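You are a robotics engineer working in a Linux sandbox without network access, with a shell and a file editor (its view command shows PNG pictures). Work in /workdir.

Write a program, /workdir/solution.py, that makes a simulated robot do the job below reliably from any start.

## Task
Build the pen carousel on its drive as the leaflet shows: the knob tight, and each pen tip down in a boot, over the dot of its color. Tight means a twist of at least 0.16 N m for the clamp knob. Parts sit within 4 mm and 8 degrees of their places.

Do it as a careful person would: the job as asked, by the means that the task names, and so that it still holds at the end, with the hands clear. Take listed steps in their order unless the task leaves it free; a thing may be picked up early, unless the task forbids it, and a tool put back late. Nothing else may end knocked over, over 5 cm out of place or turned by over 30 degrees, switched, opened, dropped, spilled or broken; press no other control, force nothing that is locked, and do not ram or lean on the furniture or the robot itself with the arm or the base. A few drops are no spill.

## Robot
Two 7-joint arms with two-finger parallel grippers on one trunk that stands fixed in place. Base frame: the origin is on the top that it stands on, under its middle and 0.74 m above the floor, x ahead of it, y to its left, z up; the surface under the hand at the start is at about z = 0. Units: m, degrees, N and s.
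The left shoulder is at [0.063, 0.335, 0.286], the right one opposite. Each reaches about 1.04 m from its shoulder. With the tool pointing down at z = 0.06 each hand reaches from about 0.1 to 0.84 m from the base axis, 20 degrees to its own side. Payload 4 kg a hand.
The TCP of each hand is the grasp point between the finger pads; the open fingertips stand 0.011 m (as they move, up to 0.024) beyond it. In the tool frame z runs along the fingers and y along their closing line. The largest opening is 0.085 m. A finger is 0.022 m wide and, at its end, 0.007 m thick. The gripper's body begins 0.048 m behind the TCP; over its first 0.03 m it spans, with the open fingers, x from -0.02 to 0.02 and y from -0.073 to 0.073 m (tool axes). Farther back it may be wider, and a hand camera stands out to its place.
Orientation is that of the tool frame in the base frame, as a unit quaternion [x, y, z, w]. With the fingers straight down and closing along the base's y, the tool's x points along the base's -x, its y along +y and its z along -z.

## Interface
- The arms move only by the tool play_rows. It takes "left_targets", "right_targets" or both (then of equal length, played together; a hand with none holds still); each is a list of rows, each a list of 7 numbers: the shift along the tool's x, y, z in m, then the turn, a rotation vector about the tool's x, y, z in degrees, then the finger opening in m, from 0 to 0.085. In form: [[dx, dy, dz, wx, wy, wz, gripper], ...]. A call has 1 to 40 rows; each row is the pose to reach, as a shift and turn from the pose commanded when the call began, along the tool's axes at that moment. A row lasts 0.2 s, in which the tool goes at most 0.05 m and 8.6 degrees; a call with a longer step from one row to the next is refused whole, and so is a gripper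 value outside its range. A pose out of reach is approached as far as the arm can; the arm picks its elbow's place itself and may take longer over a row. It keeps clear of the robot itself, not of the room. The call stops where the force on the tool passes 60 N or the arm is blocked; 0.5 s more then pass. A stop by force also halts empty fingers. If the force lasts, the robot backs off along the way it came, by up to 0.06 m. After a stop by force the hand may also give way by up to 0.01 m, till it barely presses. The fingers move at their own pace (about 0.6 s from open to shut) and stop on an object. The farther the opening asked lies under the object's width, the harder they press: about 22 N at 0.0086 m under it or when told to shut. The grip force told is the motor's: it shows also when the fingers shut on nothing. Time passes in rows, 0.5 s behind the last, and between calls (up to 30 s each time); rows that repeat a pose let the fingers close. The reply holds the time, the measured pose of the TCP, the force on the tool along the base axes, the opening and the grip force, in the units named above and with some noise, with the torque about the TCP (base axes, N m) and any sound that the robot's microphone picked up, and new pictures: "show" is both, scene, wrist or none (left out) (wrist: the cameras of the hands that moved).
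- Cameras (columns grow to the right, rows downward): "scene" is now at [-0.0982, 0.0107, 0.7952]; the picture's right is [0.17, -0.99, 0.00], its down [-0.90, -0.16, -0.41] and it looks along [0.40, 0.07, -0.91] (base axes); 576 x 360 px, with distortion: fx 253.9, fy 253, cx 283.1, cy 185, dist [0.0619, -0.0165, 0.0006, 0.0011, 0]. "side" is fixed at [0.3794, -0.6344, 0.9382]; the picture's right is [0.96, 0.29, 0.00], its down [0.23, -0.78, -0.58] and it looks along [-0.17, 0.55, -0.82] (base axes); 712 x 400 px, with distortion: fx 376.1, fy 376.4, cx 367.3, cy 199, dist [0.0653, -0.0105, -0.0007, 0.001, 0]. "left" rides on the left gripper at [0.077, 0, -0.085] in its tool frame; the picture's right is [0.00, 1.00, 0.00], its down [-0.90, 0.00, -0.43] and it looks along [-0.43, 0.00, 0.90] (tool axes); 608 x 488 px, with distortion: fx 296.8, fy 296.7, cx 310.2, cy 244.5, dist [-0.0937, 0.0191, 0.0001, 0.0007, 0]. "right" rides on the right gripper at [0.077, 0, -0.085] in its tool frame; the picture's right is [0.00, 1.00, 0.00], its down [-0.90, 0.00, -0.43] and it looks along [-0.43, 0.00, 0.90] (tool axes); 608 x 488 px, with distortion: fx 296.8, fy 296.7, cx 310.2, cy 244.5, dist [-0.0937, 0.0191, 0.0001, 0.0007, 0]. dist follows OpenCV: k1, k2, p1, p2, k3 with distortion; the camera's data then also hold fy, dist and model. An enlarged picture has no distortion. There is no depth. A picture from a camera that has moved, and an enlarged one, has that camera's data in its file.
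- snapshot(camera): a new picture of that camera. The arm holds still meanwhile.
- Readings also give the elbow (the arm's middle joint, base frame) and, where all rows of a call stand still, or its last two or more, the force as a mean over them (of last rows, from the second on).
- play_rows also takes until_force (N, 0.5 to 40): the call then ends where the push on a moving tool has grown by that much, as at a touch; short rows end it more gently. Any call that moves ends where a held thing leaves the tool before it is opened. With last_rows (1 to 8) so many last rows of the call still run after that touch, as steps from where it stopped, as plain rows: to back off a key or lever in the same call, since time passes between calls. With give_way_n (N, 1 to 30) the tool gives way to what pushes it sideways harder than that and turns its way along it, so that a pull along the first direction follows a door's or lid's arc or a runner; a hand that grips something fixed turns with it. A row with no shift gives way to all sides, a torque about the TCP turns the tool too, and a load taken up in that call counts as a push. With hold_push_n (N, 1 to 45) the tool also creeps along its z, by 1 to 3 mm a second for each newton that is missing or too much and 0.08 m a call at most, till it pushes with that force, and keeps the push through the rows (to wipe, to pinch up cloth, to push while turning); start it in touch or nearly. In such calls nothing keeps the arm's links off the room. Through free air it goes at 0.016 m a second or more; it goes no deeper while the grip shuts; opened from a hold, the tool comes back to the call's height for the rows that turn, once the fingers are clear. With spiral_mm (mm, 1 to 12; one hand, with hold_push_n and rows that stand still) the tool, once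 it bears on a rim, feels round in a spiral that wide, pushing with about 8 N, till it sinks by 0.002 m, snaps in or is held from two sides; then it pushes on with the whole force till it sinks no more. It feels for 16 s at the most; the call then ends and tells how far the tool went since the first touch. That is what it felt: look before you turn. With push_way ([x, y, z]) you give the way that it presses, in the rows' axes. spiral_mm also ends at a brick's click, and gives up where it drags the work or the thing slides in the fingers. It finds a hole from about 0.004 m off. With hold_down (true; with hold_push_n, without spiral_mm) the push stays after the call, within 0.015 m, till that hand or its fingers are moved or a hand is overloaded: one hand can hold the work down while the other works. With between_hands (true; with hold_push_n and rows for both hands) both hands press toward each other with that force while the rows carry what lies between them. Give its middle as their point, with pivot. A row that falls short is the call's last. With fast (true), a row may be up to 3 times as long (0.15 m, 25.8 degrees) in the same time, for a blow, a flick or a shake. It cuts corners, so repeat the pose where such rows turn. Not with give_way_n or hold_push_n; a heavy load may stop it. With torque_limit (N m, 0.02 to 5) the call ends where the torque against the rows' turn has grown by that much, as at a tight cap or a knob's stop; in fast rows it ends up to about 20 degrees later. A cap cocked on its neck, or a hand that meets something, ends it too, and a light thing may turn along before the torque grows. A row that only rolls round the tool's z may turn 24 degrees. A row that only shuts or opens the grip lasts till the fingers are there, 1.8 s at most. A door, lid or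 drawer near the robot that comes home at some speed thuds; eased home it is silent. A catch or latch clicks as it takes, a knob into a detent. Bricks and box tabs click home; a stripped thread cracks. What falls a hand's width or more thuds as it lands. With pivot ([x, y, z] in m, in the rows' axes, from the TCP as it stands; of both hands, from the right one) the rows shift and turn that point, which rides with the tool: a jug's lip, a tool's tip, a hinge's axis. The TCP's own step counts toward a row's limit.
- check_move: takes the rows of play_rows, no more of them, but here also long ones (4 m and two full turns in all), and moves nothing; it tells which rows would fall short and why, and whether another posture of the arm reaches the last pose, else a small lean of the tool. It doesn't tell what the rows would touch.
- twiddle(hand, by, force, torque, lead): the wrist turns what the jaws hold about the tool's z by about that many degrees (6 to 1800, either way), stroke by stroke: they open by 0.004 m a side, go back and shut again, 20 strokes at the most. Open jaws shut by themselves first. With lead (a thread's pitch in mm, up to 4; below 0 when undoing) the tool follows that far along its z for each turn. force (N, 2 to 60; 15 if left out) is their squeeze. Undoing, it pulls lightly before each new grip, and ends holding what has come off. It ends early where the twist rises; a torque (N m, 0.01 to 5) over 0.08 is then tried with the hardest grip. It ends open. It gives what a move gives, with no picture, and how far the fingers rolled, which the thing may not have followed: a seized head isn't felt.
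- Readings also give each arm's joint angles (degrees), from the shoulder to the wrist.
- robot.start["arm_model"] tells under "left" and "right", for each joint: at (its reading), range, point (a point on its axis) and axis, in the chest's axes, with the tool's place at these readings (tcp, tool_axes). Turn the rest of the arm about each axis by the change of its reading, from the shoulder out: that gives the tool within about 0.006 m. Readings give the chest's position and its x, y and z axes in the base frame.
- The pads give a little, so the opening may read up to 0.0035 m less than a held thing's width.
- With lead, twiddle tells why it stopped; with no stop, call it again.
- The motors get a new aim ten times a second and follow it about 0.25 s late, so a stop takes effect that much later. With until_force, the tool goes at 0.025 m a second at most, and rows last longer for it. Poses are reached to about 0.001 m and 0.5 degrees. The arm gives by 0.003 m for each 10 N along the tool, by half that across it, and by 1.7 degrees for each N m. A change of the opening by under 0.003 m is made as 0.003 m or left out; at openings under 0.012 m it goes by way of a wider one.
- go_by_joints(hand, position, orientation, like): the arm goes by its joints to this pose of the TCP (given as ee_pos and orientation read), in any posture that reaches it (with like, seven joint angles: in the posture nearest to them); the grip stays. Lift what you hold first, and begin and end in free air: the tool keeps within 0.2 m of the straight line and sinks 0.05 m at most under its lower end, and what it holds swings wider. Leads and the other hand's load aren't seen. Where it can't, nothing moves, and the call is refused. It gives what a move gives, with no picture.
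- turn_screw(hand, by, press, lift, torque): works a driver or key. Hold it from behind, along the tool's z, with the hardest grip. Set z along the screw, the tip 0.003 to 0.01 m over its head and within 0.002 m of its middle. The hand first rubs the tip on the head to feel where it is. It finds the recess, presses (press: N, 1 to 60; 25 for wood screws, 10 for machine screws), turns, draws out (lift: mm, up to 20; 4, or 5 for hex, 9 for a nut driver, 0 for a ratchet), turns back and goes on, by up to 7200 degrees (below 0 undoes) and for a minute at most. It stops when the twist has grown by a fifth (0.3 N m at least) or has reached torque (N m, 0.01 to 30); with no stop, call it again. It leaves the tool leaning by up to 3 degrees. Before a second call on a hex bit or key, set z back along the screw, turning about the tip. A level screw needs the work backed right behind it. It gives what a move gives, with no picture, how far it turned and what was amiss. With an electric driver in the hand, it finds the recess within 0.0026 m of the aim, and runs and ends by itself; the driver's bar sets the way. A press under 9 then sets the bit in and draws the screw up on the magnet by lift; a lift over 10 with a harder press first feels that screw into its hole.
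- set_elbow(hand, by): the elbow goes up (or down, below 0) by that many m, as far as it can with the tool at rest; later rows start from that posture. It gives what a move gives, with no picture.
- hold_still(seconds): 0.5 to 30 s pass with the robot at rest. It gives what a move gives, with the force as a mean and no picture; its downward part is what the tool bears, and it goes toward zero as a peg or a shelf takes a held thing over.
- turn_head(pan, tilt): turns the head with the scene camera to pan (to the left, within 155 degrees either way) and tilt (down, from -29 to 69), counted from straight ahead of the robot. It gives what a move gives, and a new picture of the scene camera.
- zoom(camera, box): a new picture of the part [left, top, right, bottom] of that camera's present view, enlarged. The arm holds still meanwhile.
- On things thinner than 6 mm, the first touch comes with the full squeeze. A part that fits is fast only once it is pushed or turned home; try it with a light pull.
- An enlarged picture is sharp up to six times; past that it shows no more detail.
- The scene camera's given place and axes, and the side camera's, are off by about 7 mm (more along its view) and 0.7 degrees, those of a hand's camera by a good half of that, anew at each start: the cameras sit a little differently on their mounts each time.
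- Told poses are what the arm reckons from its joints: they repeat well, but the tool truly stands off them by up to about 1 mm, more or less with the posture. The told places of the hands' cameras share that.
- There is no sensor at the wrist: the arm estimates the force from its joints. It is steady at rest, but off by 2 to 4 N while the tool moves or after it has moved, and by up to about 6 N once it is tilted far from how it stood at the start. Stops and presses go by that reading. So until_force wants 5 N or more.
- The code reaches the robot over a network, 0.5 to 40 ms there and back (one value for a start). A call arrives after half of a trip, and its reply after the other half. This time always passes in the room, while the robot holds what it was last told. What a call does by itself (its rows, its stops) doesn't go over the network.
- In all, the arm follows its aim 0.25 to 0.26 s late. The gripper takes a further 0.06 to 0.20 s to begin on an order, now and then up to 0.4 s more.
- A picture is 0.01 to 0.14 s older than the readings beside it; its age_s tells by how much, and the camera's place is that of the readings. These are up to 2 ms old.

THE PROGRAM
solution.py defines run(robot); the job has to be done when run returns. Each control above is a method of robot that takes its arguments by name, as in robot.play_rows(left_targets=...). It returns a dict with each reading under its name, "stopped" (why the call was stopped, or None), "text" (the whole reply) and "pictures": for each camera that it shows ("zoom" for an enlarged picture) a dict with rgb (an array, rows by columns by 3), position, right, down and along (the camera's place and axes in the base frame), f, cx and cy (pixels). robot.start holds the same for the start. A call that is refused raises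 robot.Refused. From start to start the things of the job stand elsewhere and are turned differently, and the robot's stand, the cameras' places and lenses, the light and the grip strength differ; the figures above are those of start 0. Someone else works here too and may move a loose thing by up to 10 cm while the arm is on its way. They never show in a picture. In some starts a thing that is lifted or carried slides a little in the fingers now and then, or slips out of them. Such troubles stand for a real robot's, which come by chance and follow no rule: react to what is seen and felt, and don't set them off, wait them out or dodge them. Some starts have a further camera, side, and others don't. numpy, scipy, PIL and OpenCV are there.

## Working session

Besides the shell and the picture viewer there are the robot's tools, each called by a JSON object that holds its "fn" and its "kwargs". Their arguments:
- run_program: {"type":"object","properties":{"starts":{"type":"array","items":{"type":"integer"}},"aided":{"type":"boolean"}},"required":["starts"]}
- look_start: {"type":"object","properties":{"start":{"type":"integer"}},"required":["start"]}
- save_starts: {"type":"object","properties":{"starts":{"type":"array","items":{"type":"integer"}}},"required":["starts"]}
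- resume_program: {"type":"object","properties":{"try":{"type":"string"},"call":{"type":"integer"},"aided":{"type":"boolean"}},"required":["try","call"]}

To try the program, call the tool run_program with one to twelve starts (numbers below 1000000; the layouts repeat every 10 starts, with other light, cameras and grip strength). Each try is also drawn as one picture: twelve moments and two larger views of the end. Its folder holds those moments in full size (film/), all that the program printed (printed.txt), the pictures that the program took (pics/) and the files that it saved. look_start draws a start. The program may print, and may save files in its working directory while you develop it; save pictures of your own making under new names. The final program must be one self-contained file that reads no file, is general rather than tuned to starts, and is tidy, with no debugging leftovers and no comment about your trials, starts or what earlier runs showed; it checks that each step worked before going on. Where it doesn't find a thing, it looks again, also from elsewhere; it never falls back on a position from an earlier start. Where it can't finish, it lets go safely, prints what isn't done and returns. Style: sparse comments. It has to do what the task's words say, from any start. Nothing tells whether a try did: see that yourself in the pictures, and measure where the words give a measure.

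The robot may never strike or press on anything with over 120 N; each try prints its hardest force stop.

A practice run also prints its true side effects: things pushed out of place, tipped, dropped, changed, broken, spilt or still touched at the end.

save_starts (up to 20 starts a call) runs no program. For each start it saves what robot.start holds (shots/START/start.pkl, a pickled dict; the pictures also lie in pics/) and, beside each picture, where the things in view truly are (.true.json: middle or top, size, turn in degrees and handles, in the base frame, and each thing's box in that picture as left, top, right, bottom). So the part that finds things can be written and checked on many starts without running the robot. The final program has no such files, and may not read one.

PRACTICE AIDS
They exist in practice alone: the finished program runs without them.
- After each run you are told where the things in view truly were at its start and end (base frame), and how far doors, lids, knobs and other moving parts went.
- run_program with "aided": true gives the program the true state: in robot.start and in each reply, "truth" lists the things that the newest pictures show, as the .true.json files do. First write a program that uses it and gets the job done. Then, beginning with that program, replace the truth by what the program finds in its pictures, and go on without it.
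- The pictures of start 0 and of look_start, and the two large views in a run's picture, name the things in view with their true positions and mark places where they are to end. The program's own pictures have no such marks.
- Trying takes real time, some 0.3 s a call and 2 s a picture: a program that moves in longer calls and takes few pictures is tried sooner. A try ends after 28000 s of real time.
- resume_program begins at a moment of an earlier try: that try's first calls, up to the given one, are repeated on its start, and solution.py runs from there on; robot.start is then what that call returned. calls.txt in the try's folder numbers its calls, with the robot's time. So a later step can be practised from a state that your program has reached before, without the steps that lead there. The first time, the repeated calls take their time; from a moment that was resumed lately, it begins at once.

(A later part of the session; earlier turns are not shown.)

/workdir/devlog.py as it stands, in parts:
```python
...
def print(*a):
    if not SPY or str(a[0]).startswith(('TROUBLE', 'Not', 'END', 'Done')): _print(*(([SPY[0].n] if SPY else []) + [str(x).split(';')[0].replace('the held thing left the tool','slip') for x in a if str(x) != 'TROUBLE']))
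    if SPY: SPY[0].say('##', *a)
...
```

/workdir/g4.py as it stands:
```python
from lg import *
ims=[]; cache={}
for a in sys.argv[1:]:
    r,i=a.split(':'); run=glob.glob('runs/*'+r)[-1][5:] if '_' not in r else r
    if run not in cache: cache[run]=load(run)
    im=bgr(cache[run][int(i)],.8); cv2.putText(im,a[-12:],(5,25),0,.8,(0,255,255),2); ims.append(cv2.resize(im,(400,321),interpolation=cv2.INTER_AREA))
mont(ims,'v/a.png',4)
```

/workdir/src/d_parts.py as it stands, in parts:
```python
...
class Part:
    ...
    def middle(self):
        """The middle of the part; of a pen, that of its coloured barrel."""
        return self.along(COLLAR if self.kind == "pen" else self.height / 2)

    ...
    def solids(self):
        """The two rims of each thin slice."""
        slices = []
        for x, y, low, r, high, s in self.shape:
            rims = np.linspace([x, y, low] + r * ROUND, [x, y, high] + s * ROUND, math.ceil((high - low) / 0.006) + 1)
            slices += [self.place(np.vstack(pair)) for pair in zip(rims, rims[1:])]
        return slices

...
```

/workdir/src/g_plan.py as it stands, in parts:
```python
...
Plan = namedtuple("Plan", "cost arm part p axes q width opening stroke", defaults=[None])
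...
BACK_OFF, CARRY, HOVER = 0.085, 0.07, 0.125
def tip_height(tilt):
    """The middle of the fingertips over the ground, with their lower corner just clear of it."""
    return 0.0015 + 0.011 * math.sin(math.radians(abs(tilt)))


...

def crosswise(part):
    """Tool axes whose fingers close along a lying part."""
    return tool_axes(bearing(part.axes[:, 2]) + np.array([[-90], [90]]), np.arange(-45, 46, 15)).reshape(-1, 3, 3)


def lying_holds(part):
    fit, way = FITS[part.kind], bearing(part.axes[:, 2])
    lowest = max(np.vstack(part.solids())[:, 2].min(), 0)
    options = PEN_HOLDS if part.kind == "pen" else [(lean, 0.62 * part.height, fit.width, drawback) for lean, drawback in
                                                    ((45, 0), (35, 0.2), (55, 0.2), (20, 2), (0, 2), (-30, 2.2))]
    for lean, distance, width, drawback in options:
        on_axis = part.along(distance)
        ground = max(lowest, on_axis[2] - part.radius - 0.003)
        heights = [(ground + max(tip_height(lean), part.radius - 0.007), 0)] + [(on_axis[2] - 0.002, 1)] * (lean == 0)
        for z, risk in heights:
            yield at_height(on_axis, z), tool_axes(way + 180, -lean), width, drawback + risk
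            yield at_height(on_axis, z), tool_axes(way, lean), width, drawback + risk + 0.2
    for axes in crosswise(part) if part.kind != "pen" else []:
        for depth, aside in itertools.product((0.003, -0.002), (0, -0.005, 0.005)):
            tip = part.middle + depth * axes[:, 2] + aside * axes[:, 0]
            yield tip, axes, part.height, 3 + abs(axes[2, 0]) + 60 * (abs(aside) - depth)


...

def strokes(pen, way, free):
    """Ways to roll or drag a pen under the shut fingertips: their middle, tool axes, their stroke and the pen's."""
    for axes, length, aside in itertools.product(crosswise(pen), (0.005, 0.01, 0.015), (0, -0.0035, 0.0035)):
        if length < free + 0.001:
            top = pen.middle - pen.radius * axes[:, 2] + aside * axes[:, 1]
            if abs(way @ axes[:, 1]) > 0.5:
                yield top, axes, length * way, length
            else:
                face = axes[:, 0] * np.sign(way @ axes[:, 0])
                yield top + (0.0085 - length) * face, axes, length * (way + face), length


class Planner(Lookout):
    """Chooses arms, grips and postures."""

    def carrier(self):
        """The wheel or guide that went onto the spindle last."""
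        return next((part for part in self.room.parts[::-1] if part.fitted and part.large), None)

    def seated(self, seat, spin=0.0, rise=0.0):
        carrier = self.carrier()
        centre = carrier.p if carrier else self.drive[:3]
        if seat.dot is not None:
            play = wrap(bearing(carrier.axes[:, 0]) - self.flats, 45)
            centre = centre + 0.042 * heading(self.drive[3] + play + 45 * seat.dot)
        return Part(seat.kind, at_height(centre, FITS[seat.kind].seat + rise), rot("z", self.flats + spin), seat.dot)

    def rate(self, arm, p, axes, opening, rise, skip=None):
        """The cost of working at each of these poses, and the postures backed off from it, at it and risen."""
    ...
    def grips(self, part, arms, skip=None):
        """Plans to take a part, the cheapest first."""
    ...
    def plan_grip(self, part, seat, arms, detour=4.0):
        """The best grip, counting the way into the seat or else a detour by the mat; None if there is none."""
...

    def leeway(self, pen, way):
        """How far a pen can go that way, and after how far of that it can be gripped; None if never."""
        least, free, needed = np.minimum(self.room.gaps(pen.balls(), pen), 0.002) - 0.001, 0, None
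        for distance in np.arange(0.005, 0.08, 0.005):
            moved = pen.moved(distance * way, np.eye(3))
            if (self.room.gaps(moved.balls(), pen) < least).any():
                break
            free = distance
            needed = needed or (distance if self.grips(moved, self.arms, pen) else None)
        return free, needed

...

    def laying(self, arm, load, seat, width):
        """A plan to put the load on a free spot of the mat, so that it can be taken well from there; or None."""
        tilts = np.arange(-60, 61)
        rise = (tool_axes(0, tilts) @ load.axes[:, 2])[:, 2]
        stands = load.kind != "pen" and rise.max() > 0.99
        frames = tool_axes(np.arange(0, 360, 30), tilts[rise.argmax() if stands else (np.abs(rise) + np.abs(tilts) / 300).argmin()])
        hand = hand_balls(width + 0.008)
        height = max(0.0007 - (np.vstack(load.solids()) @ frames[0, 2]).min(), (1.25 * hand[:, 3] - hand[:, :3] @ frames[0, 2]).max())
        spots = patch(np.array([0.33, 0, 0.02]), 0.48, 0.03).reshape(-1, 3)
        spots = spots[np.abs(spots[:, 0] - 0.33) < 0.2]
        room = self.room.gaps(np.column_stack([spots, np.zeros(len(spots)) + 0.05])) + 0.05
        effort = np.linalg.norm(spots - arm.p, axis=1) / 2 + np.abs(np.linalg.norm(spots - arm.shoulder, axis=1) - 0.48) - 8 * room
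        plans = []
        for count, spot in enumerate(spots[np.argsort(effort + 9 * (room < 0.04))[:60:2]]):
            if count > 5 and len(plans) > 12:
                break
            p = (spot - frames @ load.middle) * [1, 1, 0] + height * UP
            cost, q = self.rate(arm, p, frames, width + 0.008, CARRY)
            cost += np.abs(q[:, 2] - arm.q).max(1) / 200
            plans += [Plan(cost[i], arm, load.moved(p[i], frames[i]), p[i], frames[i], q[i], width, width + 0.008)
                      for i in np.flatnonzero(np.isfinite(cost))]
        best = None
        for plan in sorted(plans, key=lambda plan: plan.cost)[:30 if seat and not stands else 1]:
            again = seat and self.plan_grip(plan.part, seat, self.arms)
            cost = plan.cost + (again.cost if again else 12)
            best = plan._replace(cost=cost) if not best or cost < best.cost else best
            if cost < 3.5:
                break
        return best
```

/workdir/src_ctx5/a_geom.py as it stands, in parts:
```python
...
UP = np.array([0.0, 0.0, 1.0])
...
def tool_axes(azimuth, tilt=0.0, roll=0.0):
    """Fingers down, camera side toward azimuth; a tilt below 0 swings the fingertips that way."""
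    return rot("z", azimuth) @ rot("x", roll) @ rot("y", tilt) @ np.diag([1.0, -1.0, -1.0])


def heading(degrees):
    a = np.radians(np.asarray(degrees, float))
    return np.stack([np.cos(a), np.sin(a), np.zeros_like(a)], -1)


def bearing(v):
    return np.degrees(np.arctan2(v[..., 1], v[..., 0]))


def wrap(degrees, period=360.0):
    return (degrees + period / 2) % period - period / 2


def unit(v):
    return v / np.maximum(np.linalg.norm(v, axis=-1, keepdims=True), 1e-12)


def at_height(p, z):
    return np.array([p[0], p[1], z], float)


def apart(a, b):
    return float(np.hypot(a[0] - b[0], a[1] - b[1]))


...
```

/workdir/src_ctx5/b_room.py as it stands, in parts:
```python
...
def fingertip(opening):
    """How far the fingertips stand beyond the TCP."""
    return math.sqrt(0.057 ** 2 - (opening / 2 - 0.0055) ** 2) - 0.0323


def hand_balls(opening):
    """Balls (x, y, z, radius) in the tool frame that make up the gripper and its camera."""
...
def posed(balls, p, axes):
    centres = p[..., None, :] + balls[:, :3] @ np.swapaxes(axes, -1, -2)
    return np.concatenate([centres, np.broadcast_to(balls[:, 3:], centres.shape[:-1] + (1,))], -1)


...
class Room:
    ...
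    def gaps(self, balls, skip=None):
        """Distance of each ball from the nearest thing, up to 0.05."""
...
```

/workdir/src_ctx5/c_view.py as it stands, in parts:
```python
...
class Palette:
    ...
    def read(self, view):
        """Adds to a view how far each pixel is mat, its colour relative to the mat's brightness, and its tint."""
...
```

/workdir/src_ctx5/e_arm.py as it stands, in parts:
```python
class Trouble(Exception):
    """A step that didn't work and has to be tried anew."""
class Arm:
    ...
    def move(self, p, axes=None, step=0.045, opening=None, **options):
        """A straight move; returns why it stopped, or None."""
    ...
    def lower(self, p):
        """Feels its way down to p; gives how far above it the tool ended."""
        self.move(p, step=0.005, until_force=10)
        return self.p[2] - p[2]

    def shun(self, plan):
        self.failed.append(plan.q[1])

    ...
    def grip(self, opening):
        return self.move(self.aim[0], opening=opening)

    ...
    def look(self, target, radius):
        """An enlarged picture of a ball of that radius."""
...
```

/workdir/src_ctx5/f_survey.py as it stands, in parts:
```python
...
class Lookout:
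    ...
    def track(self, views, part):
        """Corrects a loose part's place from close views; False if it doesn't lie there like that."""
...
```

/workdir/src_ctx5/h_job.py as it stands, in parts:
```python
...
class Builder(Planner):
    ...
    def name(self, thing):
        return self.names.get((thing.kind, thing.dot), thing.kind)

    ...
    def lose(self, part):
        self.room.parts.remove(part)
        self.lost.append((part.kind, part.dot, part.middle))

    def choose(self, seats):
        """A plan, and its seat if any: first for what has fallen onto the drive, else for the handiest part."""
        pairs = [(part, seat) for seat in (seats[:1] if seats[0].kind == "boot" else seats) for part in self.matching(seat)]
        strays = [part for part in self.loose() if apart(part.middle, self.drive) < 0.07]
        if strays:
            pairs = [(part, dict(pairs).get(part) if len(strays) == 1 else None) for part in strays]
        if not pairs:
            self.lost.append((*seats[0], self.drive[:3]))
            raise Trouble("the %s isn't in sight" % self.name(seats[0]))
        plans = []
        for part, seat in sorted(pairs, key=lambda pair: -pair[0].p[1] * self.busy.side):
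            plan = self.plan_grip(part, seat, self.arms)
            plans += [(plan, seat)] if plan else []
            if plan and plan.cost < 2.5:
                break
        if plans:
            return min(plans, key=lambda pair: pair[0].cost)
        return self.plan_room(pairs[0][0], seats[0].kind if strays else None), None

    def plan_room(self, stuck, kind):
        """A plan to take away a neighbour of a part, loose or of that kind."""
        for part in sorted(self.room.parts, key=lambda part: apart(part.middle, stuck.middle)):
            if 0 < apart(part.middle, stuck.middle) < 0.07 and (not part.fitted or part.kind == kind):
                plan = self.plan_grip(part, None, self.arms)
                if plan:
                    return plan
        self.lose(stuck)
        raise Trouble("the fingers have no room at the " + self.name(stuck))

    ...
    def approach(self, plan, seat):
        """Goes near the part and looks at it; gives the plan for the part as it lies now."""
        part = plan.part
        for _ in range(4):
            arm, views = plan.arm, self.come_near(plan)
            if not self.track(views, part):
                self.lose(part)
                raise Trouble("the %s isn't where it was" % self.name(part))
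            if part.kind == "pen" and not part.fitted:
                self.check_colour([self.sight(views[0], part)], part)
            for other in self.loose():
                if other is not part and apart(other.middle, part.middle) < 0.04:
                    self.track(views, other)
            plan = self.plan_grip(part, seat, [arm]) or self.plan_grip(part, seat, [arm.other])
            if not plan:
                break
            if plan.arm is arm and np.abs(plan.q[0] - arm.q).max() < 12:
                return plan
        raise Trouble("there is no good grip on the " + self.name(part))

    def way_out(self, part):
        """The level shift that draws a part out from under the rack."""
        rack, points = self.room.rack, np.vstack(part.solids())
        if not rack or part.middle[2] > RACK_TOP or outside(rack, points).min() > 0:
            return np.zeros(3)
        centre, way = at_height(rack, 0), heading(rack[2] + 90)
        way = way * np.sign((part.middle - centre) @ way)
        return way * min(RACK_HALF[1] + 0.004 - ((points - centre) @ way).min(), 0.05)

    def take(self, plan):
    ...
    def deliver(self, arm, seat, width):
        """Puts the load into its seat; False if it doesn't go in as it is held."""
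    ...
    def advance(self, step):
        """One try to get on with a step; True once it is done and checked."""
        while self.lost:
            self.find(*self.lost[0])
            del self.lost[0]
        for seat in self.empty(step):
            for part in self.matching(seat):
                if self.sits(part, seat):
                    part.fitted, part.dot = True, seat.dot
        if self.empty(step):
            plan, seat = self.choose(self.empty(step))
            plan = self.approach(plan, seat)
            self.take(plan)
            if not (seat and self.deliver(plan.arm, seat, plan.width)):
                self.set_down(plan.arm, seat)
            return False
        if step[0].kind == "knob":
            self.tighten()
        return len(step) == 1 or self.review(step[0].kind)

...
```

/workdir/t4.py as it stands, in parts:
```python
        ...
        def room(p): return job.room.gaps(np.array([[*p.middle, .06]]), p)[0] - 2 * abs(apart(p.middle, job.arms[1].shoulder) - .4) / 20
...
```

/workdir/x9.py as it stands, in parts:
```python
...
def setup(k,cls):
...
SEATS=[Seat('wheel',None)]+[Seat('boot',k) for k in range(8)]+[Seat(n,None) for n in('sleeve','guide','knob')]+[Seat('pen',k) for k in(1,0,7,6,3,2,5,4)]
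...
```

```bash
cd /workdir
python - <<'E'
import re
def sub(f,a,b):
    s=open(f).read(); assert s.count(a)==1,(f,a,s.count(a)); open(f,'w').write(s.replace(a,b))
def between(f,a,b,new):
    s=open(f).read(); i=s.index(a); j=s.index(b,i); open(f,'w').write(s[:i]+new+s[j:])
g='src/g_plan.py'
between(g,'def crosswise(part):','def lying_holds(part):','')
sub(g,'''    for axes in crosswise(part) if part.kind != "pen" else []:
''','''    by_the_ends = tool_axes(way + np.array([[-90], [90]]), np.arange(-45, 46, 15)).reshape(-1, 3, 3)
    for axes in by_the_ends if part.kind != "pen" else []:
''')
between(g,'def strokes(pen, way, free):','class Planner(Lookout):','''def strokes(pen, way, length):
    """Ways to push a lying pen with the shut fingers, or to roll it under them: TCP, tool axes, stroke and drawback."""
    rear = pen.middle - way * ((pen.middle - np.vstack(pen.solids())) @ way).max()
    for spin, tilt in itertools.product(range(0, 360, 90), range(-45, 46, 15)):
        axes = tool_axes(bearing(way) + spin, tilt)
        for rise in (0.0005, 0.005):
            p = at_height(rear, tip_height(tilt) + rise) - fingertip(0) * axes[:, 2]
            balls = posed(hand_balls(0), p, axes)
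            low = balls[balls[:, 2] < 0.014]
            lead = ((low[:, :3] - rear) @ way + low[:, 3]).max()
            yield p - (lead + 0.003) * way, axes, (length + 0.003) * way, abs(tilt) / 45 + 100 * rise
        for aside in (0, -0.003, 0.003) if tilt == spin % 180 == 0 and abs(way @ pen.axes[:, 2]) < 0.5 else []:
            p = pen.middle + (pen.radius + fingertip(0)) * UP + aside * axes[:, 1] + (0.0085 - length) * way
            yield p, axes, 2 * length * way, 0.7 + 100 * abs(aside)


''')
between(g,'    def leeway(self, pen, way):','    def laying(self','''    def plan_stroke(self, pen, way, length, arms, skip):
        p, axes, stroke, drawback = map(np.array, zip(*strokes(pen, way, length)))
        plans = []
        for arm in arms:
            cost, q = self.rate(arm, p, axes, 0, CARRY, skip)
            cost += self.rate(arm, p + stroke, axes, 0, 0, skip)[0] / 2 + drawback + np.abs(q[:, 0] - arm.q).max(1) / 200
            plans += [Plan(cost[i], arm, pen, p[i], axes[i], q[i], length, 0, stroke[i]) for i in np.flatnonzero(np.isfinite(cost))]
        return min(plans, key=lambda plan: plan.cost, default=None)

    def plan_nudge(self, pen, arms):
        """The first of the fewest strokes that make a lying pen easier to grip; None if there is no need or no way."""
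        def hardship(part):
            return min([plan.cost for plan in self.grips(part, self.arms, pen)] + [20])

        if pen.kind != "pen" or abs(pen.axes[2, 2]) > 0.4 or (now := hardship(pen)) < 4:
            return None
        least = np.minimum(self.room.gaps(pen.balls(), pen), 0.002) - 0.001
        front, seen = [(pen, None, 0)], [pen.p]
        for _ in range(2 if now < 20 else 5):
            reached = []
            for (start, first, spent), way in itertools.product(front, heading(bearing(pen.axes[:, 2]) + np.array([90, -90, 180]))):
                for length in (0.005, 0.01, 0.015):
                    moved = start.moved(length * way, np.eye(3))
                    if (self.room.gaps(moved.balls(), pen) < least).any():
                        break
                    plan = all(apart(moved.p, p) > 0.002 for p in seen) and self.plan_stroke(start, way, length, arms, pen)
                    if plan:
                        seen.append(moved.p)
                        reached.append((moved, first or plan, spent + plan.cost / 4))
            cost, first = min(((hardship(moved) + spent, first) for moved, first, spent in reached),
                              key=lambda pair: pair[0], default=(now, None))
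            if cost < now - 1:
                return first._replace(cost=first.cost + 6)
            front = reached
        return None

    def plan_for(self, part, seat, arms):
        return self.plan_nudge(part, arms) or self.plan_grip(part, seat, arms)

''')
h='src/h_job.py'
sub(h,'''            plan = self.plan_grip(part, seat, self.arms)
            plans +=''','''            plan = self.plan_for(part, seat, self.arms)
            plans +=''')
sub(h,'''                plan = self.plan_grip(part, None, self.arms)''','''                plan = self.plan_for(part, None, self.arms)''')
sub(h,'''plan = self.plan_grip(part, seat, [arm]) or self.plan_grip(part, seat, [arm.other])''','''plan = self.plan_for(part, seat, [arm]) or self.plan_for(part, seat, [arm.other])''')
sub(h,'''    def way_out(self, part):''','''    def nudge(self, plan):
        arm, pen = plan.arm, plan.part
        print("nudge", pen.dot, arm.name, "cost %.1f" % plan.cost, pen.middle, plan.width, plan.stroke, plan.p, round(math.degrees(math.asin(plan.axes[2, 0]))))  # DEV
        arm.shun(plan)
        arm.grip(0)
        arm.move(plan.p + 0.035 * UP, plan.axes)
        if arm.stopped or arm.lower(plan.p) > 0.0025:
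            raise Trouble("the fingers met something at the " + self.name(pen))
        rolling = np.linalg.norm(plan.stroke) > 1.9 * plan.width
        start = plan.p - 0.002 * rolling * UP
        arm.move(start)
        arm.move(start + plan.stroke, step=0.003, until_force=15)
        pen.p += 0.8 * plan.width * unit(plan.stroke)
        arm.move(arm.aim[0] + 0.035 * UP, step=0.012)
        arm.move(plan.p - BACK_OFF * plan.axes[:, 2], opening=0.03)
        if not self.track([arm.look(pen.middle, 0.05)], pen):
            self.lose(pen)

    def way_out(self, part):''')
sub(h,'''            self.take(plan)
            if not (seat and self.deliver(plan.arm, seat, plan.width)):
''','''            if plan.stroke is not None:
                self.nudge(plan)
                return False
            self.take(plan)
            if not (seat and self.deliver(plan.arm, seat, plan.width)):
''')
E
cat > z8.py <<'E'
# hard pens of the real layouts at the pen stage
from z1 import *
ims=[]
for k in map(int,sys.argv[1:]):
    job=setup(k,Planner); job.room.parts=[p for p in job.room.parts if p.kind=='pen']
    for seat in SEATS[:12]:
        x=job.seated(seat); x.fitted=True; job.room.parts.append(x)
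    for p in job.room.parts[:8]:
        if p.kind!='pen': continue
        keep=p.p.copy(); g=job.grips(p,job.arms)
        for n in range(6):
            t=time.time(); r=job.plan_nudge(p,job.arms)
            if not r: break
            w=unit(r.stroke)
            print('L',k,'pen',p.dot,p.middle.round(3),'grip',g and round(g[0].cost,1),'->',round(r.cost,1),r.arm.name,'tilt',round(tilt(r.axes)),'len',r.width,'turn',round(wrap(bearing(w)-bearing(p.axes[:,2]))),'roll' if np.linalg.norm(r.stroke)>1.9*r.width else 'push','%.1fs'%(time.time()-t))
            p.p=p.p+r.width*w; g=job.grips(p,job.arms)
        if n or not g or g[0].cost>4: print('    L',k,p.dot,'end grip',g and round(g[0].cost,1),'%.1fs'%(time.time()-t))
        p.p=keep
E
python z8.py 0 1 2 3 5 6 7 8 9
```

```text
    L 0 6 end grip [] 4.3s
    L 0 4 end grip [] 0.5s
L 2 pen 6 [ 0.174 -0.104  0.009] grip [] -> 8.3 left tilt 0 len 0.005 turn -90 roll 0.5s
    L 2 6 end grip 3.9 0.1s
L 5 pen 1 [ 0.226 -0.011  0.008] grip [] -> 8.0 right tilt 0 len 0.005 turn -90 roll 2.1s
L 5 pen 1 [ 0.221 -0.012  0.008] grip [] -> 7.9 right tilt 0 len 0.01 turn -90 roll 1.6s
    L 5 1 end grip 1.3 0.1s
    L 5 3 end grip [] 1.1s
L 7 pen 1 [ 0.145 -0.351  0.008] grip [] -> 9.4 right tilt 45 len 0.015 turn 90 push 1.5s
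    L 7 1 end grip 3.4 0.1s
L 7 pen 0 [ 0.19  -0.423  0.008] grip [] -> 8.6 right tilt -30 len 0.015 turn -180 push 6.8s
L 7 pen 0 [ 0.175 -0.423  0.008] grip [] -> 8.5 right tilt -30 len 0.015 turn -180 push 5.4s
L 7 pen 0 [ 0.16  -0.422  0.008] grip [] -> 8.5 right tilt -30 len 0.015 turn -90 push 2.1s
    L 7 0 end grip 1.9 0.1s
L 8 pen 7 [ 0.514 -0.269  0.008] grip [] -> 6.9 right tilt -15 len 0.015 turn -180 push 2.2s
    L 8 7 end grip 1.2 0.1s
L 8 pen 4 [ 0.257 -0.435  0.008] grip [] -> 7.2 right tilt -30 len 0.01 turn -180 push 3.4s
L 8 pen 4 [ 0.247 -0.433  0.008] grip [] -> 7.3 right tilt -30 len 0.015 turn -180 push 1.2s
    L 8 4 end grip 3.0 0.1s
```

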